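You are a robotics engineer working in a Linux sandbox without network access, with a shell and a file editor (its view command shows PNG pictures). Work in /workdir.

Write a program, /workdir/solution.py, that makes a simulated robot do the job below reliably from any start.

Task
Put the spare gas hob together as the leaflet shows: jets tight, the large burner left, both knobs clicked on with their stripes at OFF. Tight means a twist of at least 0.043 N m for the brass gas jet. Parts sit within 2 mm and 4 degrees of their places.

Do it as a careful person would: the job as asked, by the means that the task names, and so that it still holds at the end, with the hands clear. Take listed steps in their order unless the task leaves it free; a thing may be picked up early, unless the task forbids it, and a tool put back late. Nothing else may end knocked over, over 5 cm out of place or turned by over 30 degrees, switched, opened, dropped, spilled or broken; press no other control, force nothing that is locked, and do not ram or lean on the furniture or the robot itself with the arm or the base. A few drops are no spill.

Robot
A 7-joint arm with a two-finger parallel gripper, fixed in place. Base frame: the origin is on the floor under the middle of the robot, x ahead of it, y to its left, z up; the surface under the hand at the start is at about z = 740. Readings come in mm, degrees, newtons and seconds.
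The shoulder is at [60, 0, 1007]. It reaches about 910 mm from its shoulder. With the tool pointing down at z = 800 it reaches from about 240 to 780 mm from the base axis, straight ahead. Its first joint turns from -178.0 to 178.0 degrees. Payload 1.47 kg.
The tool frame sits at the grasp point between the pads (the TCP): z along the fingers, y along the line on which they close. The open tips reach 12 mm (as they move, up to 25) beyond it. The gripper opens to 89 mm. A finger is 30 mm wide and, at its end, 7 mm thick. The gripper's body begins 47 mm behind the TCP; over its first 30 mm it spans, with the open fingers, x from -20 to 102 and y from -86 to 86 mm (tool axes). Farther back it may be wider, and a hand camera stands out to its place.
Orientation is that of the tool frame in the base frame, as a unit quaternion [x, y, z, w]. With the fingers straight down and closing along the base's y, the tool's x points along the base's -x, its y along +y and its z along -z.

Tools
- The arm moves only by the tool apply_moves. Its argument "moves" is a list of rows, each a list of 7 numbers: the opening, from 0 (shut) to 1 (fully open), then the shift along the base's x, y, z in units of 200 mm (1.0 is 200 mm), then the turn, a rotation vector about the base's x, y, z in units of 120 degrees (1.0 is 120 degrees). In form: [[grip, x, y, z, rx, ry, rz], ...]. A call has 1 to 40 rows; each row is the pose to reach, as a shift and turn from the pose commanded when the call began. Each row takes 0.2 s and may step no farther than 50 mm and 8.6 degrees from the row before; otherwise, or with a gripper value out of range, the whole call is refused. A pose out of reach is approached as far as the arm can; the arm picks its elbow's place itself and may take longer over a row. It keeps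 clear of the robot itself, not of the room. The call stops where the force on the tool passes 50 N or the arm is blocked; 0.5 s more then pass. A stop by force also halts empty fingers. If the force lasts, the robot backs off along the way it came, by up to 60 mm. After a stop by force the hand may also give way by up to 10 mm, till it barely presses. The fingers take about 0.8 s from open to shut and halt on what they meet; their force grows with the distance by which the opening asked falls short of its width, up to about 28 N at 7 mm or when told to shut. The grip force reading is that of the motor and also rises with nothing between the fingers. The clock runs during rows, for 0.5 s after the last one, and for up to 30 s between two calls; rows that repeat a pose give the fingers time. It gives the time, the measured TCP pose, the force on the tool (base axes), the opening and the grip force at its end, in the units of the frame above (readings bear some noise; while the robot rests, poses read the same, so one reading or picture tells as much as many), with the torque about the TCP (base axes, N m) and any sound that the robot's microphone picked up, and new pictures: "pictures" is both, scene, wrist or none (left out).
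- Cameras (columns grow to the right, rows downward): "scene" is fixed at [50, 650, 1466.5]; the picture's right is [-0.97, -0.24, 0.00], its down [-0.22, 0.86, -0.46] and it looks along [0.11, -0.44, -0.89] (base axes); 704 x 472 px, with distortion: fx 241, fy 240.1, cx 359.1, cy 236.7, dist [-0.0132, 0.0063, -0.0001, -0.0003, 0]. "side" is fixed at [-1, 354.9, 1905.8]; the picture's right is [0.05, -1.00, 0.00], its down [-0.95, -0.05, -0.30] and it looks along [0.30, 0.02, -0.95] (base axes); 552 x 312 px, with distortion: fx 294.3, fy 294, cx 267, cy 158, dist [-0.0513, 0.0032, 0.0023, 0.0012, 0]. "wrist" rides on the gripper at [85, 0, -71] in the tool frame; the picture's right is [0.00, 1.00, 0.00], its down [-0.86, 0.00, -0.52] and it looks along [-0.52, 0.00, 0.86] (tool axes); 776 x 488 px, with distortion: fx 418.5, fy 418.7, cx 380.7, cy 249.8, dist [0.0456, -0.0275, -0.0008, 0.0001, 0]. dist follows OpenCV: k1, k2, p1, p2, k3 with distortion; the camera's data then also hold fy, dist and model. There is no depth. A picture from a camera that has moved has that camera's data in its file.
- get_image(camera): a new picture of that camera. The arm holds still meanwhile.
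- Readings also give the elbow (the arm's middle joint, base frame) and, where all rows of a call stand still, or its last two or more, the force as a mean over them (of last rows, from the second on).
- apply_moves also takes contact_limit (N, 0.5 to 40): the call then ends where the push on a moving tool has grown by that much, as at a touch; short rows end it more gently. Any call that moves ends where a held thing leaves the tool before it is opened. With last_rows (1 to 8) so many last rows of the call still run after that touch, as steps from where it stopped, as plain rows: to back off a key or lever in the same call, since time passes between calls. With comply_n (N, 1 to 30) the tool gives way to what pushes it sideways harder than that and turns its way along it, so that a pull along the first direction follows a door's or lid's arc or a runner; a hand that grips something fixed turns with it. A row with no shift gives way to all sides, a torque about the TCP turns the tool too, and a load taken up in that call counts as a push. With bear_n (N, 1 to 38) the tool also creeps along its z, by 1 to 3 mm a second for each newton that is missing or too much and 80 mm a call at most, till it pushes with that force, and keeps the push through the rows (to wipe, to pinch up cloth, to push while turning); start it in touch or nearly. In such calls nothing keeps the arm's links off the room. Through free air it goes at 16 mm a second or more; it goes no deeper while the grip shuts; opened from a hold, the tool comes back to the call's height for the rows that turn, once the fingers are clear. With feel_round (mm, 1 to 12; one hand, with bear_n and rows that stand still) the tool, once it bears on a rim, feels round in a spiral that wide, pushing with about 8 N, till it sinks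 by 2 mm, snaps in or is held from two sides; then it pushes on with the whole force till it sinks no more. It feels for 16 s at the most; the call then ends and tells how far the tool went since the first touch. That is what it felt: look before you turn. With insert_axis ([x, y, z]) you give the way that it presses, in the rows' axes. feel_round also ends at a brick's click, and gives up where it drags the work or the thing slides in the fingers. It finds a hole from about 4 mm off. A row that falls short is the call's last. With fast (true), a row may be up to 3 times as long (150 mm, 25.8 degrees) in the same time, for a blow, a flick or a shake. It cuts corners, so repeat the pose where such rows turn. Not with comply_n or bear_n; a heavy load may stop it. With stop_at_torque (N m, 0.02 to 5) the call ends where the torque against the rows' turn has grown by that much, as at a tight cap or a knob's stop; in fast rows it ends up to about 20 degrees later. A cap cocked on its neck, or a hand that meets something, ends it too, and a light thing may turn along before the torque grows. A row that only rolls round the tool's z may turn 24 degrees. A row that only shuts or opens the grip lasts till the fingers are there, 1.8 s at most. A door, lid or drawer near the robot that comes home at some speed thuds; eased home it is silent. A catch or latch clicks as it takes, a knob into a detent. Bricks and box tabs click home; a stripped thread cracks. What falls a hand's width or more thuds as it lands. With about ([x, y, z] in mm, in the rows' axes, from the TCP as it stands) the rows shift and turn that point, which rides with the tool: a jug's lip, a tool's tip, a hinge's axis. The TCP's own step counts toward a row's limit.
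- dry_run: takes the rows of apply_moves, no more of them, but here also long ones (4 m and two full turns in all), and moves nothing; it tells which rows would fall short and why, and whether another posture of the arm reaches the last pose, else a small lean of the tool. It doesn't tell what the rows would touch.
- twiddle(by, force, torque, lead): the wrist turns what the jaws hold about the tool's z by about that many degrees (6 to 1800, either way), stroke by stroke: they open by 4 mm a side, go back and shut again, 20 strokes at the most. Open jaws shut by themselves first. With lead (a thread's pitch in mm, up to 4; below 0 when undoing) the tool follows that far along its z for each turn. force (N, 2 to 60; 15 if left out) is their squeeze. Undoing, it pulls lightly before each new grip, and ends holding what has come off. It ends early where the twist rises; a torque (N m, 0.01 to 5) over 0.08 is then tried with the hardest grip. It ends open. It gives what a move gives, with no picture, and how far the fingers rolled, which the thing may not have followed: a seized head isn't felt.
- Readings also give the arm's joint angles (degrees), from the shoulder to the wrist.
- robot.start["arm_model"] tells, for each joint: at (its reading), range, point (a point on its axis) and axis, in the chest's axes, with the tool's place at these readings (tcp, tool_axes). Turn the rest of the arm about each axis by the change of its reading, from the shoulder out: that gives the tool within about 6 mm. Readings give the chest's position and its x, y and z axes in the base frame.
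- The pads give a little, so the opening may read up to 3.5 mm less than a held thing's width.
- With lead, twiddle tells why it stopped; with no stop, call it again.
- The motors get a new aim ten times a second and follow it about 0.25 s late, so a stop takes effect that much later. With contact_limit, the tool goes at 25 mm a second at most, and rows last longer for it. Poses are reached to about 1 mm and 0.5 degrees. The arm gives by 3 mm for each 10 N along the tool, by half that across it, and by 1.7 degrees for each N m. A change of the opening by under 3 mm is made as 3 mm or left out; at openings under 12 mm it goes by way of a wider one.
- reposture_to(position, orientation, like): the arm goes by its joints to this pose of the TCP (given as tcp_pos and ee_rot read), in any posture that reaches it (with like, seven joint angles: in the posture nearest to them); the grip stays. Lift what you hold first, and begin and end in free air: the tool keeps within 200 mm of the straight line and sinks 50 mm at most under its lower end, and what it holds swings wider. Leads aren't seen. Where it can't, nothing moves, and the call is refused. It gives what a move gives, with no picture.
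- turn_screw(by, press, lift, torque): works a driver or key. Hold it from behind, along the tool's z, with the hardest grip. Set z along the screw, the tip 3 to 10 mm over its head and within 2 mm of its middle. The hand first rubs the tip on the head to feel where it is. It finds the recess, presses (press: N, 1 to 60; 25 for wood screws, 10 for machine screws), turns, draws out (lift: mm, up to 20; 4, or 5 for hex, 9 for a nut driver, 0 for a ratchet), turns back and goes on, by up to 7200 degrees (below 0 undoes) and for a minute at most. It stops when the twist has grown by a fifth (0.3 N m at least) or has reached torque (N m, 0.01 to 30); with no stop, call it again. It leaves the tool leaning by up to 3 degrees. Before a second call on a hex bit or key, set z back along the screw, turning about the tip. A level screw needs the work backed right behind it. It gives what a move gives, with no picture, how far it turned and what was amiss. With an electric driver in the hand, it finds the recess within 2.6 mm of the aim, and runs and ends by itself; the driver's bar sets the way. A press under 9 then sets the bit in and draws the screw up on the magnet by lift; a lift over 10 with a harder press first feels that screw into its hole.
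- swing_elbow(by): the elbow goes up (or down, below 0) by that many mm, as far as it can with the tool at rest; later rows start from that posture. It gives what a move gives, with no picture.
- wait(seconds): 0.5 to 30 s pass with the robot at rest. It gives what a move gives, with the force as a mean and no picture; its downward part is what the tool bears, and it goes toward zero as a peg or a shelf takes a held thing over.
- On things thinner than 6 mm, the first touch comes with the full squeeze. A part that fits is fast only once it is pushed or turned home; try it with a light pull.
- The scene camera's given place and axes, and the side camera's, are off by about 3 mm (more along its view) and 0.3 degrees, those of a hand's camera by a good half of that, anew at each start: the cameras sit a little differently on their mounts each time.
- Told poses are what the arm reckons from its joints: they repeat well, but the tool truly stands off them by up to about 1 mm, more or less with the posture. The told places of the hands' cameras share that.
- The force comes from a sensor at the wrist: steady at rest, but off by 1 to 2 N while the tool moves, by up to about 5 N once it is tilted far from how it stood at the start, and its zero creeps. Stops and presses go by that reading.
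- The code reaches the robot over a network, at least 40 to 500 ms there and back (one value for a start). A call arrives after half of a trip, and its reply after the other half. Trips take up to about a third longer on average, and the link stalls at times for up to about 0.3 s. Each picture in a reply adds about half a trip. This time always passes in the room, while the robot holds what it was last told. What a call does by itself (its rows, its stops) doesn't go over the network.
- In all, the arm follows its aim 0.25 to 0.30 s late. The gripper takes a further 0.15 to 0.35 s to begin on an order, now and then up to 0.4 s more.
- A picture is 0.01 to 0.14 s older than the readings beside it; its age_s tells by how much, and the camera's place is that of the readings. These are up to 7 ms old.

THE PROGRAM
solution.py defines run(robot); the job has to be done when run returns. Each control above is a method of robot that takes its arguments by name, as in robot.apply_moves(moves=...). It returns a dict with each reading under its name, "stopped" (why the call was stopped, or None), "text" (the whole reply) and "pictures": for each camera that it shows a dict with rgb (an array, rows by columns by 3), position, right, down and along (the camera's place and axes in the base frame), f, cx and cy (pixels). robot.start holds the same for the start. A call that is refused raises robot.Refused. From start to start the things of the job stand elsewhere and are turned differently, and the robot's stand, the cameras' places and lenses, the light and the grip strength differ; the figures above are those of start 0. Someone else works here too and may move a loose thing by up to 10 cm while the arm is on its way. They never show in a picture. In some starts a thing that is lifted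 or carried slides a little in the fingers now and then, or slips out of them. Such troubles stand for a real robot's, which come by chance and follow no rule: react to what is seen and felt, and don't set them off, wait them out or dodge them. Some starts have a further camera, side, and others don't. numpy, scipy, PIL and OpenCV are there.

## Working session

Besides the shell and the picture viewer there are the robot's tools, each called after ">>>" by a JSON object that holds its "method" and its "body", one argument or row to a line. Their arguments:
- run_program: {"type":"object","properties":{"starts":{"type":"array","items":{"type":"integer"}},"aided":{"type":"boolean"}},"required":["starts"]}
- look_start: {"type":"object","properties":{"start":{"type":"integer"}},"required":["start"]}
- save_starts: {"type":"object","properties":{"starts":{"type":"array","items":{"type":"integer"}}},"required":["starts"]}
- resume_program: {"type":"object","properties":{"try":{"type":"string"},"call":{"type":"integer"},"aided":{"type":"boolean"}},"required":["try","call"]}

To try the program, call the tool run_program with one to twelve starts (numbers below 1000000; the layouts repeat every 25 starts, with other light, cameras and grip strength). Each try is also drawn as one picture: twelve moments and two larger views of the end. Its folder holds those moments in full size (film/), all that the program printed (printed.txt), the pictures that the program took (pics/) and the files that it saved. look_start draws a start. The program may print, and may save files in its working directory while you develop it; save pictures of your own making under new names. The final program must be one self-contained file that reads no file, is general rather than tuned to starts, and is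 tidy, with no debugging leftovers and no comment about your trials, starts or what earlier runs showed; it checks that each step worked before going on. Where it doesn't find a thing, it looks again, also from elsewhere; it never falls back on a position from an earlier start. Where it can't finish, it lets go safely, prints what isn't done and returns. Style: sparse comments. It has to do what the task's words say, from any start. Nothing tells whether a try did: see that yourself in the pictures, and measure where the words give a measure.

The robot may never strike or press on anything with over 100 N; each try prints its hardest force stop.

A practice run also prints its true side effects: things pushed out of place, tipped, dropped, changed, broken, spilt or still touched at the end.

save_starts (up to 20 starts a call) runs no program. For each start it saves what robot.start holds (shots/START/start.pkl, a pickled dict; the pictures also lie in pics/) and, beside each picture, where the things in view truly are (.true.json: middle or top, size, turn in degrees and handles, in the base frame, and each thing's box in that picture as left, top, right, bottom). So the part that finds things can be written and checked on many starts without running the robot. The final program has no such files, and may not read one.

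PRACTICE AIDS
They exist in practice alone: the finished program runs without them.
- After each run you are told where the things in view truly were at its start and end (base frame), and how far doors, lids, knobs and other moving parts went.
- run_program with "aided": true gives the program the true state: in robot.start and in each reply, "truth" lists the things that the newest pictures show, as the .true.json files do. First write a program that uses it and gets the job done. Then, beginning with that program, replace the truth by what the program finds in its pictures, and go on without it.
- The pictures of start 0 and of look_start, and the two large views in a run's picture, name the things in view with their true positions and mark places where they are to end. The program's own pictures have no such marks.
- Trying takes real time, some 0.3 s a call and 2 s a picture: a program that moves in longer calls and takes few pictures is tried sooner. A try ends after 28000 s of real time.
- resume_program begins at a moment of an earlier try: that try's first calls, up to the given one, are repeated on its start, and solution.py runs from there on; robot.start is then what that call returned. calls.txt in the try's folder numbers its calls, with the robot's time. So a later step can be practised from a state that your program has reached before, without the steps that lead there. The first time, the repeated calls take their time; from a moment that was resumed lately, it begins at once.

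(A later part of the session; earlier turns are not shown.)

```bash
cd /workdir && cat src/d_hob.py src/e_parts.py
```

```text
def box(shape, res, yaw, x0, x1, y0, y1):
    """Mask of a box in a frame turned by yaw, on a kernel of this half size."""
    x, y = np.meshgrid(*[np.arange(-shape, shape + 1) * res] * 2)
    c, s = along(yaw)[:2]
    u, v = c * x + s * y, c * y - s * x
    return (u >= x0) & (u <= x1) & (v >= y0) & (v <= y1)


def guess_hob(views):
    """The pale slab on the red table that faces the robot."""
    res, best = 6., (.3, None)
    x0, x1, y0, y1 = HOB_BODY
    maps = []
    for view in views:
        rgb, seen, points = view.plan(vec(550, 0, HOB_TOP), (600, 950), res)
        m = materials(rgb)
        maps.append((m['steel'] * seen, m['red'] * seen, seen))
    pale, red, seen = np.sum(maps, 0)
    pale, red = pale / np.maximum(seen, 1), red / np.maximum(seen, 1)
    away = points - SHOULDER
    facing, distance = bearing(away.T).T - 90, norm(away[..., :2])
    for yaw in range(-165, -14, 3):
        inside = box(48, res, yaw, x0, x1, y0, y1)
        round_it = box(48, res, yaw, x0 - 40, x1 + 40, y0 - 40, y1 + 15) & ~inside
        score = convolve(pale - red, inside / inside.sum()) * ramp(convolve(red, round_it / round_it.sum()), 0, 1) ** .5
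        score *= (abs(wrap(facing - yaw)) < 35) & (distance > 400) & (distance < 850)
        i = np.unravel_index(score.argmax(), score.shape)
        if score[i] > best[0]:
            best = score[i], Pose(points[i], Rz(yaw))
    return best[1]


def ink(rgb, res):
    """How much darker than the enamel round it each point is, and that enamel's brightness."""
    light = blur(rgb.mean(-1), .2 / res + .3)
    enamel = cv2.morphologyEx(light, cv2.MORPH_CLOSE, np.ones((int(4.4 / res) | 1,) * 2))
    return 1 - light / (enamel + 1), enamel


def search_words(view, hob):
    """The hob's pose from its four printed words, when it is known only roughly."""
    res, best = 1., (2.2, None)
    rgb, seen, points = view.plan(hob.p + hob.R @ vec(0, -50, .7), (290, 200), res, hob.R)
    dark, enamel = ink(rgb, res)
    pale = cv2.erode(materials(blur(rgb, 2))['steel'] * seen, np.ones((9, 9)))
    marks = np.minimum(dark, .3) * pale
    found = {}
    for length in {w for _, w in WORDS}:
        word = box(26, res, 0, 2 - length / 2, length / 2 - 2, -3, 3)
        margin = box(26, res, 0, -length / 2 - 6, length / 2 + 6, -11, 11) & ~box(26, res, 0, -length / 2 - 1, length / 2 + 1, -6, 6)
        found[length] = np.clip(convolve(marks, word / word.sum() - 2 * margin / margin.sum()) / .14, 0, 1)
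    for yaw in np.arange(-20, 20.1, 1.):
        score = 0
        for place, length in WORDS:
            shift = np.c_[np.eye(2), -(Rz(yaw) @ place)[:2] / res]
            score = score + cv2.warpAffine(found[length], shift, found[length].shape[::-1])
        score = blur(score, 1)
        i = np.unravel_index(score.argmax(), score.shape)
        if score[i] > best[0]:
            best = score[i], Pose(at_height(points[i], HOB_TOP), hob.R @ Rz(yaw))
    return best[1]


def read_words(view, hob):
    """(view, place on the hob, pixel) for each word that is wholly in sight near its place."""
    sightings = []
    for place, length in WORDS:
        middle = hob.p + hob.R @ place
        for margin, floor in ((8, .1), (3, .03)):
            rgb, seen, points = view.plan(middle, (length / 2 + margin, 3.5 + margin), .2, hob.R)
            dark, enamel = ink(rgb, .2)
            weight = np.maximum(dark - floor, 0) * cv2.erode(np.uint8(enamel > .55 * enamel.max()), np.ones((15, 15)))
            if weight.max() < .2 - floor:
                break
            middle = (points * weight[..., None]).sum((0, 1)) / weight.sum()
        else:
            spread = np.sqrt(np.average(((points - middle) @ hob.R)[..., :2] ** 2, (0, 1), weight))
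            whole = abs(spread[0] / length - .283) < .025 and 1.7 < spread[1] < 2.6
            if whole and seen.all() and enamel.min() > .55 * enamel.max():
                sightings.append((view, vec(*place), view.project(middle)))
    return sightings


def white_balance(views, hob):
    """Gains that give the hob's enamel its proper ivory colour."""
    patches = [view.plan(hob.p + hob.R @ vec(20, -100, 0), 15, 1., hob.R) for view in views]
    gains = vec(182, 178, 162) / np.median(np.vstack([rgb[seen] for rgb, seen, _ in patches]), 0)
    return np.clip(gains / gains.mean(), .85, 1.15)


def fit_hob(sightings, hob, fix=None):
    """The hob's pose that explains the sightings; with fix, the camera's mounting error too."""
    def moved(x):
        return Pose(hob.p + vec(x[0], x[1], 0), hob.R @ Rz(x[2]))

    def misses(x):
        pose, out = moved(x), []
        for view, place, pixel in sightings:
            if fix is not None:
                view.mount(x[3:])
            point = pose.p + pose.R @ place
            out.append((view.project(point) - pixel) * norm(point - view.eye) / view.data['f'])
        return np.array(out)

    def cost(x):
        off = misses(x).ravel()
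        return np.r_[off / (1 + (off / .6) ** 2) ** .25, x[2] * .02, x[3:6] * .1, x[6:]]

    x = least_squares(cost, np.r_[0, 0, 0, fix if fix is not None else []]).x
    return moved(x), x[3:], norm(misses(x))


# An outline is a table of edge points: place, direction (with the outside on its right), how far the wall drops
# from that edge where it looks the same as the top, and +1 or -1 where outside is the brighter or darker side.
def circle(radius, z, drop=0., sign=0.):
    angles = np.linspace(0, 360, int(16 + 1.5 * radius), endpoint=False)
    return np.array([[*along(a) * radius + UP * z, *along(a + 90), drop, sign] for a in angles])


def line(start, end, drop=0., sign=0.):
    length = norm(end - start)
    return np.array([[*p, *(end - start) / length, drop, sign] for p in np.linspace(start, end, 2 + int(length / 3))])


def edge(start, end, z, drop=0., sign=0.):
    return line(vec(*start, z), vec(*end, z), drop, sign)


def four_ways(*outlines):
    rows = np.vstack(outlines)
    return np.vstack([np.c_[rows[:, :3] @ Rz(a).T, rows[:, 3:6] @ Rz(a).T, rows[:, 6:]] for a in (0, 90, 180, 270)])


class Solid:
    """A union of washers (r0, r1, z0, z1) and blocks (x0, x1, y0, y1, z0, z1)."""

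    def __init__(self, *pieces):
        self.washers = [piece for piece in pieces if len(piece) == 4]
        self.blocks = [piece for piece in pieces if len(piece) == 6]
        rims = {(r, z) for piece in self.washers for r in piece[:2] for z in piece[2:] if r}
        corners = [(vec(*a), vec(*b)) for block in self.blocks for a, b in combinations(product(*np.reshape(block, (3, 2))), 2)]
        self.edges = np.vstack([circle(*rim) for rim in sorted(rims)] + [line(a, b) for a, b in corners if sum(a != b) == 1])

    def depth(self, q):
        """How deep points lie in it; below 0 outside."""
        x, y, z = np.moveaxis(q, -1, 0).copy()
        r = np.hypot(x, y)
        return np.max([np.min([r - r0 if r0 else r1 - r, r1 - r, z - z0, z1 - z], 0) for r0, r1, z0, z1 in self.washers]
                      + [np.min([x - x0, x1 - x, y - y0, y1 - y, z - z0, z1 - z], 0) for x0, x1, y0, y1, z0, z1 in self.blocks], 0)

    def outline(self, pose, eye, most=700):
        """The edges and the contours of the round walls that are seen from eye."""
        eye = (eye - pose.p) @ pose.R
        sides = [along(bearing(eye) + swing) for swing in (-90, 90) if norm(eye[:2]) > .3 * abs(eye[2])]
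        rows = np.vstack([self.edges] + [line(side * r + UP * z0, side * r + UP * z1)
                                         for _, r, z0, z1 in self.washers for side in sides])
        rows = rows[::1 + len(rows) // most]
        sight = (eye - rows[:, :3]) / norm(eye - rows[:, :3])[:, None]
        rays = rows[:, None, :3] + sight[:, None] * np.arange(1, 50, 1.5)[:, None]
        return rows[self.depth(rays).max(1) < .2]


# seat: height of the fitted part's foot over the hob; width: what the fingers hold;
# circles and bands (material, radii): how it looks in the plane at height `face`.
Part = namedtuple('Part', 'name height seat width face circles bands outline solid material')


def crown(name, radius):
    return Part(name, 18, 18, 2 * radius, 18, (radius, 13.3), (('crown', 15, radius - 2), ('-crown', radius + 3, radius + 7)),
                np.vstack([circle(radius, 18), circle(13.3, 18)]),
                Solid((13.3, 18, 0, 8), (8, radius, 8, 12), (13.3, radius, 12, 18)), 'pale')


def cap(name, radius):
    return Part(name, 15, 30, 2 * radius, 13, (radius,), (('grey', 0, radius - 3),), circle(radius, 13.5, 7, 1),
                Solid((0, 12.5, 0, 6), (0, radius, 6, 14.5)), 'dull')


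def beam(a, b, near, far, half, z0, z1):
    """A block that lies from near to far along the axis (a, b)."""
    return (*sorted((a * near - b * half, a * far + b * half)), *sorted((b * near - a * half, b * far + a * half)), z0, z1)


JET = Part('jet', 18, 0, 14, 7, (), (('brass', 0, 6), ('-brass', 13, 17), ('-brass', 17, 21)),
           np.vstack([circle(5.2, 18), circle(7, 15.5)]), Solid((0, 7, 0, 18)), 'brass')
TUBE = Part('mixing tube', 26, 0, 26, 26, (13, 7.75), (('steel', 9, 12), ('-gold', 15, 19)),
            np.vstack([circle(13, 26), circle(7.75, 26, 0, 1)]), Solid((7.75, 13, 0, 26)), 'steel')
RING = Part('drip ring', 15, 0, 3, 2, (13.75,), (('steel', 17, 38),), np.vstack([circle(56, 15, 0, -1), circle(13.75, 2)]),
            Solid((13.75, 53, 0, 2), (53, 56, 0, 15)), 'steel')
CROWNS = LARGE_CROWN, SMALL_CROWN = crown('large crown', 29), crown('small crown', 21)
CAPS = LARGE_CAP, SMALL_CAP = cap('large cap', 30), cap('small cap', 22)
SUPPORT = Part('pan support', 56, 0, 8, 7, (), (), four_ways(
    edge((75, -70), (75, -22), 10, 10, 1), edge((75, 22), (75, 70), 10, 10, 1),
    edge((67, 55), (67, 22), 10, 10, 1), edge((67, -22), (67, -55), 10, 10, 1),
    edge((36, -4), (52, -4), 55.5, 9, 1), edge((52, 4), (36, 4), 55.5, 9, 1), edge((34.5, 2), (34.5, -2), 55.5, 9, 1)),
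    Solid(*[piece for a, b in ((1, 0), (-1, 0), (0, 1), (0, -1))
            for piece in (beam(a, b, 67, 75, 75, 0, 10), beam(a, b, 67, 75, 4, 10, 56), beam(a, b, 34.5, 75, 4, 46, 56))]), 'black')
KNOB = Part('knob', 27, 2, 12, 27, (), (), np.vstack([
    circle(17.7, 11, 7, 1), edge((3.5, -1.5), (14.5, -1.5), 27, 0, -1), edge((14.5, 1.5), (3.5, 1.5), 27, 0, -1),
    edge((4.5, -1.5), (13.5, -1.5), 27, 0, -1), edge((13.5, 1.5), (4.5, 1.5), 27, 0, -1),
    edge((2.5, .6), (2.5, -.6), 27, 0, -1), edge((15.5, -.6), (15.5, .6), 27, 0, -1)]),
    Solid((3.3, 17.7, 0, 11), (-17, 17, -6, 6, 11, 27)), 'black')
KNOB_FROM_AFAR = KNOB._replace(face=14, bands=(('dull', 0, 15), ('-dull', 24, 29)))


def blob(part):
    """The part as a mere patch of its colour on the table."""
    radius = part.width / 2
    return part._replace(face=13, circles=(), bands=((part.material, 0, radius - 3), ('red', radius + 12, radius + 17)))


def round_score(part, rgb, seen, m):
    score = np.min([circle_support(rgb, seen, r) for r in part.circles], 0) if part.circles else 1.
    for material, r0, r1 in part.bands:
        score = score * band_mean(1 - m[material[1:]] if material[0] == '-' else m[material], seen, r0, r1)
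    return score


def masked_mean(image, seen, mask, least=.6):
    return convolve(image * seen, mask) / np.maximum(convolve(seen, mask), least * mask.sum())


def knob_score(rgb, seen, m, yaw):
    light = rgb.mean(-1)
    stripe = convolve(light * m['grey'] * seen, box(17, 1., yaw, 4, 14, -1.01, 1.01) / 22)
    bar = [box(17, 1., yaw, *b) for b in ((2, 14, 3, 5), (2, 14, -5, -3), (-14, 0, -4, 4))]
    beside = np.max([convolve(light + 200 * (m['red'] + 1 - seen), b / b.sum()) for b in bar], 0)
    return ramp((stripe - beside) / (stripe + beside + 20), 0, .7)


def support_score(rgb, seen, m, yaw):
    def square(half):
        return box(62, 2., yaw, -half, half, -half, half)
    bars = masked_mean(m['black'], seen, square(74) & ~square(68))
    gaps = [1 - masked_mean(m['black'], seen, mask) for mask in (square(86) & ~square(80), square(61) & ~square(50))]
    return bars * gaps[0] * gaps[1]


def spot(view, part, centre, half):
    """Likely poses, as (score, pose), of a part that stands at centre's height within half of it."""
    res = 2. if part is SUPPORT else 1.
    rgb, seen, points = view.plan(centre + UP * part.face, half, res)
    m = materials(rgb)
    if part is KNOB or part is SUPPORT:
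        yaws, rate = (np.arange(0, 360, 12), knob_score) if part is KNOB else (np.arange(0, 90, 4), support_score)
        scores = np.array([rate(rgb, seen, m, yaw) for yaw in yaws])
        score, yaw = scores.max(0), yaws[scores.argmax(0)]
    else:
        score = round_score(part, rgb, seen, m)
        yaw = np.zeros(score.shape)
    if centre[2] < HOB_TOP - 20:
        score = score * ramp(band_mean(m['red'], seen, 0, 70), .03, .15)
    score = blur(score, .5)
    return [(score[i], Pose(points[i] - UP * part.face, Rz(yaw[i]))) for i in peaks(score, 25, .25)[:6]]


def edges_near(view, outline, pose, span):
    """Looks across each point of the outline for the nearest edge.

    Returns the points that have one, its pixels, the direction across it in mm per pixel, and how many were in sight.
    """
    faces_us = ((view.eye - pose.p) @ pose.R - outline[:, :3]) * np.cross(outline[:, 3:6], UP)
    local = outline[:, :3] - np.outer(outline[:, 6] * (faces_us.sum(1) > 0), UP)
    points = pose.p + local @ pose.R.T
    pixels = view.project(points)
    tangent = view.project(points + outline[:, 3:6] @ pose.R.T * .5) - pixels
    across = np.c_[-tangent[:, 1], tangent[:, 0]] / (norm(tangent)[:, None] + 1e-9)
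    scale = view.data['f'] / norm(points - view.eye)[:, None]
    offsets = np.arange(-span - .4, span + .41, .1)
    rgb, seen = view.sample(pixels[:, None] + (across * scale)[:, None] * offsets[:, None])
    level = np.sqrt(rgb + 10)
    change, offsets = level[:, 8:] - level[:, :-8], offsets[4:-4]
    strength = norm(change) * (change.sum(-1) * outline[:, 7:] >= 0)
    best = (strength * np.exp(-.5 * (offsets / span) ** 2)).argmax(1)
    seen = seen.all(1)
    sharp = seen & (strength[np.arange(len(best)), best] > .55) & (abs(offsets[best]) < span - .05)
    return local[sharp], (pixels + across * scale * offsets[best, None])[sharp], (across / scale)[sharp], seen.sum()


def fit_outline(views, outline, pose, give, spans=(3., 1.5, 1.)):
    """Moves pose till the outline (or that of a solid) lies on the pictures' edges.

    give: rows of (shift, turn) by which it may well be off. Returns the pose and the share of points that fit.
    """
    def moved(x):
        step = x @ give
        return Pose(pose.p + step[:3], turn(step[3:]) @ pose.R)

    def misses(x):
        p, R = moved(x)
        return np.concatenate([((view.project(p + local @ R.T) - goal) * across).sum(1)
                               for view, (local, goal, across, _) in zip(views, found)])

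    x = np.zeros(len(give))
    for span in spans:
        outlines = [outline.outline(moved(x), view.eye) if isinstance(outline, Solid) else outline for view in views]
        found = [edges_near(view, rows, moved(x), span) for view, rows in zip(views, outlines)]
        if sum(len(edges[0]) for edges in found) < 10:
            return pose, 0.
        x = least_squares(lambda x: np.r_[misses(x), .3 * x], x, loss='cauchy', f_scale=span / 4).x
    return moved(x), (abs(misses(x)) < .6).sum() / max(sum(edges[3] for edges in found), .55 * sum(map(len, outlines)))


def on_level(part):
    """How a part that stands on a level surface may be off."""
    return np.diag([5., 5, 0, 0, 0, 8])[[0, 1, 5] if part is KNOB or part is SUPPORT else [0, 1]]


def wrong_side_up(view, part, pose):
    """Whether a part that was taken to be at pose shows its underside: a tube's chamfer, a crown's grey, a cap's boss."""
    def rings(radii, z):
        a, r = np.meshgrid(np.radians(np.arange(0, 360, 5)), radii)
        return view.sample(view.project(pose.p + np.dstack([r * np.cos(a), r * np.sin(a), 0 * r + z]) @ pose.R.T))[0]

    if part is TUBE:
        inner, face = np.log(rings((8.8, 10.7), 26).mean(-1) + 1)
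        return np.median(abs(inner - face)) > .14
    if part in CROWNS:
        return np.percentile(materials(rings(np.arange(15, part.width / 2 - 2), 18))['brass'], 80) < .1
    if part not in CAPS:
        return False
    radii = np.arange(6, 19, .25)
    light = np.sqrt(rings(radii, 20).mean(-1) + 10)
    light = cv2.GaussianBlur(np.tile(light, 3), (0, 0), 3, sigmaY=1)[:, 72:144]
    bend, off = abs(light[6:] + light[:-6] - 2 * light[3:-3]), abs(radii[3:-3] - 12.5)
    return np.median(bend[off < 2.5].max(0)) > 2 * np.median(bend[off > 3]) + .1


def brass_middle(view, p):
    for _ in range(3):
        rgb, seen, points = view.plan(p, 15, .25)
        yellow = np.log((rgb[..., 1] + 6) / (rgb[..., 2] + 6))
        off = norm(points - p)
        level = max(.7 * np.percentile(yellow[off < 13], 92), .3)
        weight = ramp(yellow, level - .08, level + .08) * (off < 14) * seen
        if weight.sum() < 800 or not seen[off < 13].all():
            return None
        p = (points * weight[..., None]).sum((0, 1)) / weight.sum()
    return p


def standing_jet(view, foot):
    """Pose of a jet that shows its pierced nozzle or its bore to the camera, else None."""
    pose, share = fit_outline([view], JET.outline, Pose(foot, np.eye(3)), on_level(JET), (1.5, 1., .7))
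    rgb, _, points = view.plan(pose.p + UP * 18, 5, .2)
    light, r = rgb.mean(-1), norm(points - pose.p - UP * 18)
    light = light / np.median(light[(r > 3.6) & (r < 4.8)])
    if np.percentile(light[r < 2.3], 80) < .5:
        return Pose(pose.p + UP * 18, turn([180, 0, 0]))
    if share > .55 and light[r < 1].min() < .8 and light[(r > 2) & (r < 4.4)].std() < .15:
        return pose
    return None


def lying_jet(view, middle):
    """Pose of a jet on its side, from its streaks, its groove and the ribs at its bore end, else None."""
    def light(points):
        return np.log(view.sample(view.project(points))[0].mean(-1) + 30)

    points = view.plan(middle + UP * 5, 7, .2)[2]
    gy, gx = np.gradient(blur(light(points), 1)[..., None], axis=(0, 1))
    yaws = np.radians(np.arange(0, 180, 2))
    streaks = abs(gy * np.cos(yaws) - gx * np.sin(yaws)) - abs(gx * np.cos(yaws) + gy * np.sin(yaws))
    R = Rz(2. * streaks[norm(points - middle - UP * 5) < 6.5].mean(0).argmax())
    x, a = np.meshgrid(np.arange(-50, 51) * .2, np.radians(np.arange(-50, 50.1, 1.5)))
    skin = light(middle + np.dstack([x, 7 * np.sin(a), 7 * np.cos(a)]) @ R.T)
    profile = skin.mean(0, keepdims=True)
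    dip = (cv2.morphologyEx(profile, cv2.MORPH_CLOSE, np.ones((1, 15))) - profile)[0]
    groove = 32 + dip[32:69].argmax()
    ribs = []
    for start in (groove + 8, groove - 27):
        line = skin[:, start:start + 20].mean(1)
        ribs.append(abs(np.fft.rfft((line - line.mean()) * np.hanning(len(line)), 240))[19:28].max())
    lead = np.log(ribs[0] / ribs[1])
    if abs(lead) < .5 or dip[groove] < .04:
        return None
    bore_way = R[:, 0] * np.sign(lead)
    return Pose(middle + R[:, 0] * x[0, groove] + bore_way * 8.3, Rz(bearing(bore_way)) @ turn([0, -90, 0]))


def measure(view, part, pose):
    """The exact pose of a part that was spotted in a close picture, or None if it is no such part."""
    if part is JET:
        middle = brass_middle(view, pose.p + UP * 7)
        if middle is None:
            return None
        sight = (view.eye - middle) / (view.eye[2] - middle[2])
        return standing_jet(view, at_height(middle + sight * 6, pose.p[2])) or lying_jet(view, middle)
    pose, share = fit_outline([view], part.outline, pose, on_level(part))
    return pose if share > (.45 if part is SUPPORT else .7) and not wrong_side_up(view, part, pose) else None
```

```bash
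cd /workdir && cat src/e_search.py src/dev.py src/drop.py; cat t32.py; cat brief.sh ev.sh ctx.sh; cat lib.py jlib.py
```

```text
GRAIN = .7


def attitudes(part):
    """Turns about 13 degrees apart that a fallen part may have."""
    for tilt in np.arange(0, {TUBE.name: 91, RING.name: 53, SUPPORT.name: 40}.get(part.name, 181), 180 / 14):
        spins = range(0, 90, 6) if part is SUPPORT else range(0, 180, 30) if part is KNOB and abs(tilt - 90) > 60 else (0,)
        for way, spin in product(np.linspace(0, 360, 1 + int(27 * np.sin(np.radians(tilt))), endpoint=False), spins):
            yield Rz(way) @ turn([tilt, 0, 0]) @ Rz(spin)


def to_plan(points, eye, centre, half):
    flat = eye[:2] + (points[..., :2] - eye[:2]) * (eye[2] - centre[2]) / (eye[2] - points[..., 2:])
    return np.clip(np.rint((flat - centre[:2] + half) / GRAIN), 0, 2 * round(half / GRAIN)).astype(int)


def edge_maps(view, centre, half, material, known):
    """Plans of the edges that run beside the material in each of eight directions, but for those of known parts."""
    rgb, seen, _ = view.plan(centre, half, GRAIN)
    gy, gx = np.gradient(np.sqrt(blur(rgb, .5) + 10), axis=(0, 1))
    slopes = np.array([norm(gy * np.cos(a) - gx * np.sin(a)) for a in np.arange(8) * np.pi / 8])
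    wanted = cv2.dilate(materials(rgb)[material], np.ones((7, 7)))
    for part, pose in known:
        points = pose.p + part.solid.outline(pose, view.eye)[:, :3] @ pose.R.T
        for pixel in to_plan(points, view.eye, centre, half):
            cv2.circle(wanted, pixel.tolist(), 2, 0, -1)
    edges = np.float32(ramp(slopes - 1.5 * np.roll(slopes, 4, 0), .08, .4) * wanted)
    return np.float32([np.where(seen, blur(cv2.dilate(way, np.ones((5, 5))), 1.5), .25) for way in edges])


def rough_poses(views, part, centre, half, levels, known):
    """Tries the part in every attitude at every place within half of centre. Returns (score, pose), best first.

    levels: pairs of a height that it may rest on and a test of the places where it may do so.
    """
    span = half + 30 + 1.3 * norm(part.solid.edges[:, :2]).max()
    maps = [edge_maps(view, centre, span, part.material, known) for view in views]
    diagonal = (centre + np.arange(-half, half + 1, 3.)[:, None]) * FLAT
    places = np.dstack(np.meshgrid(diagonal[:, 0], diagonal[:, 1], 0))
    layers = [(z, mask) for z, test in levels for mask in [test(places)] if mask.any()]
    found = []
    for R in attitudes(part):
        heights = vec(*[z for z, _ in layers]) - (part.solid.edges[:, :3] @ R[2]).min()
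        score = np.float32([mask - 1. for _, mask in layers]) * 100
        for view, edges in zip(views, maps):
            outline = part.solid.outline(Pose(centre, R), view.eye, 150)
            outline = outline[np.linspace(0, len(outline) - 1, 36).astype(int)]
            offsets, tangents, sight = outline[:, :3] @ R.T, outline[:, 3:6] @ R.T, view.eye - centre
            ways = np.rint(bearing((tangents - tangents[:, 2:] * sight / sight[2]).T) / 22.5).astype(int) % 8
            for layer, z in zip(score, heights):
                for way, pixels in zip(ways, to_plan(diagonal + UP * z + offsets[:, None], view.eye, centre, span)):
                    layer += edges[way].take(pixels[:, 1], 0).take(pixels[:, 0], 1)
        for _ in range(2):
            k, i, j = np.unravel_index(score.argmax(), score.shape)
            found.append((score[k, i, j], Pose(at_height(places[i, j], heights[k]), R)))
            score[:, max(i - 6, 0):i + 7, max(j - 6, 0):j + 7] = 0
    return sorted(found, key=lambda f: -f[0])


def middle_of(part, pose):
    return pose.p + pose.R[:, 2] * part.height / 2


def points_of(part, pose):
    return pose.p + part.solid.edges[:, :3] @ pose.R.T


def turned_over(pose, height):
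    """The pose of a part that is turned over about a level at this height above its foot."""
    return Pose(pose.p + pose.R[:, 2] * 2 * height, pose.R @ turn([180, 0, 0]))


def fallen_poses(views, part, centre, half, levels, known):
    """Poses in any attitude that fit pictures from several sides, as (share of edges that fit, pose), best first."""
    found, tried = [], []
    for _, pose in rough_poses(views, part, centre, half, levels, known):
        if len(tried) < 20 and all(norm(middle_of(part, pose) - middle_of(part, other)) > 9
                                   or pose.R[:, 2] @ other.R[:, 2] < .93 for other in tried):
            tried.append(pose)
            give = block_diag(np.eye(3) * 4, pose.R.T * 8)[:6 if part.solid.blocks else 5]
            pose, share = fit_outline(views, part.solid, pose, give, np.arange(7. if part in (RING, SUPPORT) else 4., 0, -1))
            if part in (TUBE, *CROWNS, *CAPS) and abs(pose.R[2, 2]) > (.85 if part is TUBE else .5):
                band = 10.25 if part in CAPS else 13
                pose = pose if pose.R[2, 2] > 0 else turned_over(pose, band)
                if np.mean([wrong_side_up(view, part, pose) for view in views]) > .5:
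                    pose = turned_over(pose, band)
                pose, share = fit_outline(views, part.solid, pose, give)
            found.append((share, pose))
    return sorted(found, key=lambda f: -f[0])


# ---- development hooks, not part of the final program
import pickle, sys, traceback, functools, time as _time
_LOG = open('log.txt', 'w'); _S = dict(n=0, pic=0, job=None, T=[], t=0)
def log(*a): print(*a, file=_LOG, flush=True)
def _r(x, k=1): return np.round(np.asarray(x, float), k).tolist()
def _where():
    names = [f.name for f in traceback.extract_stack() if f.name not in ('w', 'call', '_snap2', 'snap', '_run_code', '_run_module_as_main', '<module>', 'send', '_where', '<genexpr>', '<listcomp>', 'run', 'fit')]
    return '.'.join(names[-3:])
_KNOWN = ('time', 'tcp_pos', 'ee_rot', 'force:', 'moment', 'width', 'grasp_force', 'joint angles', 'elbow', 'chest', 'joints allow', 'mean force')
class Proxy:
    def __init__(s, r): s._r = r; s.start = r.start; s.Refused = r.Refused
    def __getattr__(s, name):
        def call(**kw):
            _S['n'] += 1
            try: r = getattr(s._r, name)(**kw)
            except Exception as e: log(_S['n'], name, 'REFUSED', e); raise
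            if name == 'get_image':
                _S['T'] = r.get('truth', []); _S['pic'] += 1; j = _S['job']; im = dict(r['pictures'][kw['camera']])
                im['rgb'] = cv2.imencode('.png', np.ascontiguousarray(im['rgb']))[1]
                pickle.dump(dict(im=im, hand=tuple(j.arm.measured), w=j.arm.width, fix=j.fix, gains=j.gains, hob=j.hob and tuple(j.hob), T=_S['T'], where=_where(),
                                 held=j.held and (j.held.part.name, j.held.p, j.held.R, j.held.width), fitted=[(p.name, q) for p, q in j.fitted]), open(f"v{_S['n']:04d}.pkl", 'wb'))
                log(_S['n'], 'PIC', _where())
            else:
                ex = [t for t in r['text'].split('\n') if not t.startswith(_KNOWN)]
                ex = ' '.join(ex).replace("the force on the tool changed by as much as was asked; the commanded pose now lies on the row's line, as far along as the tool got", 'TOUCH').replace('; the commanded pose is now the measured one', '')
                _S['t'] = r['time']
                log(_S['n'], _where() if name == 'apply_moves' else name, 't', r['time'], r['tcp_pos'], 'F', r['force'], 'Mz', r['moment'][2], 'w', r['width'], 'q', np.round(r['joint angles']).astype(int).tolist(), ex)
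            return r
        return call
def _true(part, p, T=None):
    T = [t for t in T or _S['T'] if part.name.split()[-1] == t['name'].split()[-1]]
    return min(T, key=lambda t: norm(vec(*t['centre']) - p)) if T else None
def _vs(part, pose):
    c = pose.p + pose.R[:, 2] * part.height / 2; t = _true(part, c)
    return '' if t is None else f"err {_r(c - t['centre'])} true tilt {t['tilt']} yaw {t['yaw']} mine {bearing(pose.R[:, 0]):.1f}"
def _hook(name, f):
    old = getattr(Job, name)
    @functools.wraps(old)
    def w(self, *a, **k):
        try: out = old(self, *a, **k)
        except (Trouble, GaveUp) as e:
            if not getattr(e, 'told', 0): e.told = 1; log('!!', name, e)
            raise
        try: t = f(self, out, *a, **k)
        except Exception as e: t = 'hook failed ' + repr(e)
        if t is not None: log('##', name, t)
        return out
    setattr(Job, name, w)
def _hob(j):
    T = [t for t in _S['T'] if t['name'] == 'spare gas hob']
    s = f'{_r(j.hob.p)} {j.back - 90:.2f}'
    if T: R = Rz(T[0]['yaw']); s += f" err {_r((j.hob.p - at_height(T[0]['centre'], 790) - R @ [-11.2, 30.9, 0])[:2])} {wrap(j.back - 90 - T[0]['yaw']):.2f}"
    return s
_hook('locate_hob', lambda j, o: f'{o} {_hob(j)}')
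_hook('calibrate', lambda j, o: f'{_r(j.fix, 2)} {_hob(j)}')
_hook('track_hob', lambda j, o, v: f'{o} {len(read_words(v, j.hob))} {_hob(j)}')
_hook('clear_hand', lambda *a: None); _hook('inspect', lambda *a: None); _hook('is_fast', lambda j, o: o)
_hook('hob_unmoved', lambda j, o, v: None if o else f'{o} {len(read_words(v, j.hob))}')
def _found(j, o, part, p, *a, **k):
    return f'{part.name} at {_r(j.in_hob_frame(p), 0)} -> ' + ('None' if not o else f'{_r(j.in_hob_frame(middle_of(part, o[0])))} tilt {tilt_of(o[0]):.0f} {_vs(part, o[0])}')
_hook('examine', _found); _hook('examine_fallen', _found)
_hook('look_round', lambda j, o, part, p, half: f'half {half} ' + ' | '.join(f'{_r(j.in_hob_frame(middle_of(part, q)), 0)} tilt {tilt_of(q):.0f}' for q in o[0][:3]) + f' cpu {_time.process_time():.0f}')
_hook('choose_grasp', lambda j, o, part, *a: f'ready {o.ready} w {o.width:.0f} twist {wrap(heading_of(o.hand.R) - azimuth(o.hand.p)):.0f} pitch {pitch_of(o.hand.R):.0f} roll {np.degrees(np.arcsin(o.hand.R[2, 1])):.0f} slack {slack(*o.hand):.0f} intr {j.intrusion(o.hand, o.width + 12):.0f}')
_hook('resting_hand', lambda j, o, place, *a: f'at {_r(j.in_hob_frame(place), 0)} head {wrap(heading_of(o.R) - j.back):.0f} pitch {pitch_of(o.R):.0f} tilt {tilt_of(j.held_at(o)):.0f}')
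def _inhand(j, o, v):
    x, share = o; p, R = v.hand; h = j.held; t = _true(h.part, p, getattr(v, 'T', None))
    s = f'{h.part.name} shift {x - h.p[0]:.1f} share {share:.2f}'
    if t: s += f" TRUE shift {_r(R.T @ (t['centre'] - p) - h.p - h.R[:, 2] * h.part.height / 2)} tilt {t['tilt']}"
    return s
_hook('in_hand', _inhand)
_hook('lower_home', lambda j, o, *a: f'short {o:.1f}')
def _sits(j, o, v, part, side):
    pl = j.place_of(part, side); t = _true(part, pl.p + UP * part.height / 2)
    q, share = fit_outline([v], part.outline, pl, on_level(part))
    return f"{part.name} {side} {o} share {share:.2f} off {norm(q.p - pl.p):.1f} " + ('' if not t else f"{_vs(part, pl)}")
_hook('sits_right', _sits)
_hook('advance', lambda j, o, part, side: f"DONE {part.name} {side} setbacks {j.setbacks} t {_S['t']} cpu {_time.process_time():.0f}" if o else None)
_init = Job.__init__
def _new(self, robot): _S['job'] = self; _init(self, robot)
Job.__init__ = _new
_run = run
def run(robot):
    _run(Proxy(robot)); print('calls', _S['n'], 'pictures', _S['pic'], 'time', _S['t'])
_snap = Job.snap
def _snap2(self):
    v = _snap(self); v.T = _S['T']; return v
Job.snap = _snap2


# ---- development only: lets go of parts in mid-carry to exercise the recovery
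import random
_D = dict(armed=False, done=set(), rng=None)
_CHANCE = dict(jet=.25, tube=.5, ring=.35, crown=.5, cap=.5, support=.35, knob=.6)
_carry, _send = Job.carry, Arm.send
def _carry2(self, hand, least=0.):
    _D['rng'] = _D['rng'] or random.Random(int(self.robot.start['pictures']['wrist']['rgb'].sum()) + _SEED)
    key = len(self.fitted)
    if key not in _D['done']:
        _D['done'].add(key); _D['armed'] = _D['rng'].random() < _CHANCE[self.held.part.name.split()[-1]]
    try: return _carry(self, hand, least)
    finally: _D['armed'] = False
def _send2(self, poses, **o):
    if _D['armed'] and norm((poses[-1].p - self.p)[:2]) > 30:
        _D['armed'] = False; k = _D['rng'].randrange(len(poses)); w = self.width
        rows = [[(w + 7) / 89 if i >= k else 0., *map(float, (p - self.p) / 200), *map(float, rotvec(R @ self.R.T) / 120)] for i, (p, R) in enumerate(poses[:k + 3])]
        r = self.robot.apply_moves(moves=rows); self.adopt(r); self.grip(0)
        j = _S['job']; v = j.snap(); t = _true(j.held.part, self.p)
        log('!! DROPPED', j.held.part.name, 'row', k, 'of', len(poses), 'hand', _r(j.in_hob_frame(self.p), 0), t and (_r(j.in_hob_frame(vec(*t['centre'])), 0), 'tilt', t['tilt']))
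        raise Trouble('the held thing left the tool')
    return _send(self, poses, **o)
Job.carry, Arm.send = _carry2, _send2
_SEED = 1
_jrun = Job.run
def _jrun2(self):
    for k in range(8):
        try: return _jrun(self)
        except GaveUp as e:
            step = next(s for s in STEPS if s not in self.fitted); print('GAVE UP', e, step[0].name, step[1]); log('!! GAVE UP', e)
            for s in STEPS[STEPS.index(step):]:
                if s == step or (s[1] == step[1] and s[0] not in (SUPPORT, KNOB) and step[0] is not RING and s not in self.fitted): STEPS.remove(s)
            self.find_hob = self.calibrate = lambda **k: None
            self.clear_hand()
Job.run = _jrun2
# shares of fallen_poses on logged look_round triples: the part that was sought, and others
exec(open('jlib.py').read())
import re
for r in sys.argv[1:]:
    L=open(f'runs/{r}/log.txt').read().split('\n'); nums=[]
    for i,l in enumerate(L):
        if ' PIC ' in l and 'look_round' in l: nums.append(int(l.split()[0]))
        if l.startswith('## look_round'):
            ns,nums=nums,[]; half=float(l.split()[3])
            if half<99: continue
            m=next((re.match(r'## examine_fallen (.*) at \[(.*?)\]',x) for x in L[i:] if x.startswith('## examine_fallen')),None)
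            if not m: continue
            vs=[getview(f'runs/{r}/v{n:04d}.pkl') for n in ns[-3:]]; j=job_at(vs[0]); sought=PARTS[m[1]]
            p=j.on_hob(vec(*map(float,m[2].split(',')))); p=at_height(p,level_of(p))
            levels = [(TABLE + z, lambda q: ~j.over_hob(q, -10)) for z in (0, 6, 13)]+[(HOB_TOP + z, lambda q: j.over_hob(q, 10)) for z in (0, 4, 8, 13, 19, 26)]
            known = [(other, j.place_of(other, side)) for other, side in j.fitted]
            nxt=[q for q in (TUBE,RING,LARGE_CROWN,SMALL_CROWN,LARGE_CAP,SMALL_CAP,SUPPORT,KNOB)]; k=nxt.index(sought)
            for part in (sought,nxt[k+1] if k<7 else SMALL_CAP):
                t0=time.time(); out=[(s,q) for s,q in fallen_poses(vs,part,p+UP*10,99,levels,known) if j.is_possible(part,q)]
                if not out: print(r,ns[0],part.name,'nothing'); continue
                s,q=out[0]; c=middle_of(part,q); T=min([t for v in vs for t in v.d['T'] if 'hob' not in t['name']],key=lambda t:norm(vec(*t['centre'])-c))
                ok=KINDS.get(T['name']) is part and norm(vec(*T['centre'])-c)<5
                print(r,ns[0],'TRUE ' if ok else 'false',part.name,f"{s:.2f} tilt {tilt_of(q):.0f} | {T['name']} {T['tilt']} d {norm(vec(*T['centre'])-c):.1f} | {time.time()-t0:.0f}s",flush=True)
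#!/bin/bash
# brief.sh RUN : troubles, slides and odd things of each start of a run
for d in runs/$1*; do echo "== $d $(tail -1 $d/printed.txt)"; python3 - $d <<'P'
import sys,re
for l in open(sys.argv[1]+'/log.txt'):
    l=l.rstrip()
    if l.startswith('!!') or 'left the tool' in l or 'REFUSED' in l or 'thud' in l or 'crack' in l or 'hook failed' in l: print('  ',l[:170])
    elif l.startswith('## in_hand'):
        m=re.search(r'TRUE shift \[(.*)\] tilt (\S+)',l)
        if m:
            x,y,z=map(float,m[1].split(','))
            if max(abs(x),abs(z))>2.6 or float(m[2])>2: print('  ',l)
    elif l.startswith('## sits_right') and 'False' in l: print('  ',l)
    elif l.startswith('## examine'):
        m=re.search(r'err \[(.*?)\]',l)
        if m and max(abs(float(v)) for v in m[1].split(','))>2.4: print('  ',l)
P
done
#!/bin/bash
# ev.sh RUNDIR [width]: events round troubles
grep -E "^(!!|## (examine|look_round|choose_grasp|resting_hand|advance|in_hand|is_fast)|## sits_right.*False|[0-9]+ .*(REFUSED|crack))" runs/$1/log.txt | awk '/^!!/{t=1} {if(t||/DONE/)print} /DONE/{t=0}' | sed -E 's/ mine \S+$//; s/^## //; s/\.0([],])/\1/g' | cut -c1-${2:-170}
#!/bin/bash
# ctx.sh RUN FROM TO : log between two call numbers
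awk -v a=$2 -v b=$3 '$1+0>0{last=$1} last>=a && last<=b' runs/$1/log.txt | sed -E 's/ q \[[^]]*\]//; s/Mz \S+ //' | cut -c1-${4:-170}
import glob,json,pickle,time,sys
exec(''.join(open(f'/workdir/src/{n}.py').read() for n in ('a_geom','c_vision','d_hob','e_parts','e_search')))
from vw import grid
def load(f): return pickle.load(open(f,'rb'))
KINDS={'brass gas jet':JET,'mixing tube':TUBE,'steel drip ring':RING,'large burner crown':LARGE_CROWN,'small burner crown':SMALL_CROWN,'large burner cap':LARGE_CAP,'small burner cap':SMALL_CAP,'iron pan support':SUPPORT,'black gas knob':KNOB}
def draw(v,outline,pose,half,size=220,g=.7):
    c=pose.p+pose.R@outline[:,:3].mean(0); u=v.project(c); s=size/(2*half*v.data['f']/((c-v.eye)@v.axes[2]))
    M=np.array([[s,0,size/2-s*u[0]],[0,s,size/2-s*u[1]]])
    a=(255*(cv2.warpAffine(v.data['rgb'][...,::-1],M,(size,size),flags=cv2.INTER_CUBIC)/255.)**g).astype(np.uint8)
    N=np.cross(outline[:,3:6],UP)@pose.R.T; f=((v.eye-pose.p-outline[:,:3]@pose.R.T)*N).sum(1)>0
    for q in v.project(pose.p+(outline[:,:3]-np.outer(outline[:,6]*f,UP))@pose.R.T):
        x,y=(M@[*q,1]).round().astype(int)
        if 0<=x<size and 0<=y<size: a[y:y+2,x:x+2]=(0,255,0)
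    return a
def label(a,t,y=12): cv2.putText(a,t,(2,y),0,.42,(0,0,0),3); cv2.putText(a,t,(2,y),0,.42,(0,255,255)); return a
PARTS={p.name:p for p in KINDS.values()}
def getview(f,gains=1.):
    d=load(f); im=dict(d['im']); im['rgb']=cv2.imdecode(im['rgb'],1)
    v=View(im,Pose(*d['hand']),d['w'],d['fix'],d.get('gains',gains)); v.d=d; v.hob=d['hob'] and Pose(*d['hob']); v.n=f[-8:-4]; return v
def pics(run,key=''):
    out=[]
    for l in open(f'/workdir/runs/{run}/log.txt'):
        if ' PIC ' in l and key in l: out.append(f'/workdir/runs/{run}/v{int(l.split()[0]):04d}.pkl')
    return out
def small(v,k=.6,g=.8): return label(cv2.resize((255*(v.data['rgb'][...,::-1]/255.)**g).astype(np.uint8),None,fx=k,fy=k,interpolation=cv2.INTER_AREA),v.n+' '+v.d['where'])
import glob,json,pickle,time,sys
exec(''.join(open(f'/workdir/src/{n}.py').read() for n in ('a_geom','b_arm','c_vision','d_hob','e_parts','e_search','f_job')))
exec(open('/workdir/lib.py').read().split('\n',2)[2])
class Stub:
    start=dict(width=89,tcp_pos=[450,0,1093],ee_rot=[0,1,0,0],pictures={})
def job_at(v):
    j=Job(Stub()); j.hob=v.hob; j.fix=v.d['fix']; j.fitted=[(PARTS[n],s) for n,s in v.d['fitted']]; return j
```

```bash
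cd /workdir && sed -i "s/T=min(\[t for v in vs for t in v.d\['T'\] if 'hob' not in t\['name'\]\],key/T=min([t for v in vs for t in v.d['T'] if 'hob' not in t['name']]+[dict(name='none',centre=[0,0,0],tilt=0)],key/" t32.py && (timeout 550 python3 t32.py 025_start1 024_start53 > o1.txt 2>&1 & timeout 550 python3 t32.py 025_start2 > o2.txt 2>&1; wait); cat o1.txt o2.txt
```

```text
025_start1 257 TRUE  mixing tube 0.78 tilt 90 | mixing tube 90 d 1.3 | 3s
025_start1 257 false drip ring 0.19 tilt 53 | mixing tube 90 d 57.8 | 4s
025_start1 276 TRUE  mixing tube 0.86 tilt 90 | mixing tube 90 d 1.3 | 3s
025_start1 276 false drip ring 0.49 tilt 48 | mixing tube 90 d 111.5 | 4s
025_start1 296 false mixing tube 0.85 tilt 179 | none 0 d 954.5 | 3s
025_start1 296 false drip ring 0.55 tilt 48 | none 0 d 897.3 | 4s
025_start1 323 false mixing tube 0.84 tilt 174 | none 0 d 953.3 | 4s
025_start1 323 false drip ring 0.43 tilt 48 | none 0 d 906.4 | 4s
025_start1 340 TRUE  mixing tube 0.78 tilt 172 | mixing tube 180 d 2.6 | 4s
025_start1 340 false drip ring 0.50 tilt 48 | mixing tube 180 d 93.7 | 5s
025_start1 357 TRUE  mixing tube 0.81 tilt 172 | mixing tube 180 d 2.7 | 4s
025_start1 357 false drip ring 0.40 tilt 48 | mixing tube 180 d 112.2 | 5s
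025_start1 390 TRUE  mixing tube 0.80 tilt 174 | mixing tube 180 d 2.6 | 4s
025_start1 390 false drip ring 0.41 tilt 49 | mixing tube 180 d 105.7 | 5s
025_start1 417 TRUE  mixing tube 0.82 tilt 179 | mixing tube 180 d 1.1 | 4s
025_start1 417 false drip ring 0.42 tilt 48 | mixing tube 180 d 98.1 | 4s
025_start1 471 TRUE  drip ring 0.50 tilt 17 | steel drip ring 23 d 4.1 | 5s
025_start1 471 false large crown 0.24 tilt 70 | steel drip ring 23 d 42.5 | 5s
025_start1 497 TRUE  drip ring 0.72 tilt 4 | steel drip ring 0 d 2.9 | 5s
025_start1 497 false large crown 0.31 tilt 69 | steel drip ring 0 d 50.2 | 6s
025_start1 550 TRUE  large crown 0.91 tilt 1 | large burner crown 0 d 1.5 | 7s
025_start1 550 false small crown 0.37 tilt 35 | large burner crown 0 d 11.2 | 5s
025_start1 661 TRUE  small cap 0.78 tilt 178 | small burner cap 180 d 1.3 | 5s
025_start1 661 false pan support 0.19 tilt 39 | small burner crown 0 d 89.1 | 14s
025_start1 696 TRUE  small cap 0.85 tilt 180 | small burner cap 180 d 1.1 | 6s
025_start1 696 false pan support 0.20 tilt 39 | small burner crown 0 d 101.1 | 15s
025_start1 722 TRUE  small cap 0.81 tilt 0 | small burner cap 0 d 2.5 | 6s
025_start1 722 false pan support 0.19 tilt 41 | small burner crown 0 d 96.8 | 15s
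025_start1 787 TRUE  pan support 0.65 tilt 6 | iron pan support 5 d 0.9 | 14s
025_start1 787 false knob 0.58 tilt 71 | steel drip ring 4 d 65.0 | 8s
025_start1 831 TRUE  knob 0.73 tilt 2 | black gas knob 0 d 1.2 | 9s
025_start1 831 false small cap 0.49 tilt 74 | black gas knob 0 d 10.3 | 6s
025_start1 868 TRUE  knob 0.71 tilt 5 | black gas knob 0 d 1.5 | 8s
025_start1 868 false small cap 0.57 tilt 53 | black gas knob 0 d 6.2 | 6s
025_start1 899 TRUE  knob 0.44 tilt 2 | black gas knob 0 d 1.4 | 9s
025_start1 899 false small cap 0.51 tilt 80 | steel drip ring 0 d 82.8 | 6s
025_start1 929 TRUE  knob 0.75 tilt 1 | black gas knob 0 d 1.6 | 8s
025_start1 929 false small cap 0.55 tilt 93 | black gas knob 0 d 60.7 | 6s
024_start53 285 TRUE  small crown 0.90 tilt 0 | small burner crown 0 d 1.3 | 4s
024_start53 285 false large cap 0.46 tilt 95 | iron pan support 0 d 81.4 | 4s
025_start2 323 TRUE  large crown 0.82 tilt 4 | large burner crown 0 d 2.0 | 6s
025_start2 323 false small crown 0.46 tilt 85 | large burner crown 0 d 58.2 | 6s
025_start2 343 TRUE  large crown 0.89 tilt 2 | large burner crown 0 d 1.6 | 6s
025_start2 343 false small crown 0.51 tilt 1 | large burner crown 0 d 1.5 | 5s
025_start2 412 TRUE  large cap 0.80 tilt 15 | large burner cap 3 d 2.9 | 6s
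025_start2 412 false small cap 0.52 tilt 25 | brass gas jet 0 d 13.8 | 5s
025_start2 491 TRUE  pan support 0.66 tilt 21 | iron pan support 21 d 2.3 | 14s
025_start2 491 false knob 0.46 tilt 119 | iron pan support 21 d 83.4 | 8s
025_start2 500 false pan support 0.33 tilt 22 | iron pan support 21 d 15.8 | 14s
025_start2 500 false knob 0.46 tilt 47 | brass gas jet 0 d 83.2 | 8s
025_start2 508 false pan support 0.23 tilt 37 | small burner cap 0 d 119.6 | 15s
025_start2 508 false knob 0.34 tilt 172 | small burner crown 0 d 7.7 | 8s
025_start2 516 TRUE  pan support 0.60 tilt 0 | iron pan support 0 d 2.1 | 9s
025_start2 516 false knob 0.79 tilt 96 | iron pan support 0 d 64.7 | 4s
025_start2 537 TRUE  pan support 0.51 tilt 1 | iron pan support 0 d 2.8 | 10s
025_start2 537 false knob 0.52 tilt 74 | iron pan support 0 d 84.7 | 4s
025_start2 581 TRUE  pan support 0.59 tilt 21 | iron pan support 21 d 2.5 | 14s
025_start2 581 false knob 0.59 tilt 106 | mixing tube 0 d 75.9 | 8s
025_start2 612 TRUE  pan support 0.58 tilt 21 | iron pan support 21 d 2.2 | 14s
025_start2 612 false knob 0.44 tilt 96 | iron pan support 21 d 80.3 | 8s
025_start2 645 TRUE  pan support 0.57 tilt 21 | iron pan support 21 d 2.4 | 15s
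025_start2 645 false knob 0.55 tilt 65 | brass gas jet 0 d 86.0 | 8s
025_start2 680 false knob 0.55 tilt 94 | mixing tube 0 d 88.7 | 8s
025_start2 680 false small cap 0.45 tilt 64 | large burner cap 0 d 50.8 | 5s
025_start2 708 false knob 0.52 tilt 75 | large burner cap 0 d 64.6 | 8s
025_start2 708 false small cap 0.43 tilt 39 | brass gas jet 0 d 65.0 | 6s
```

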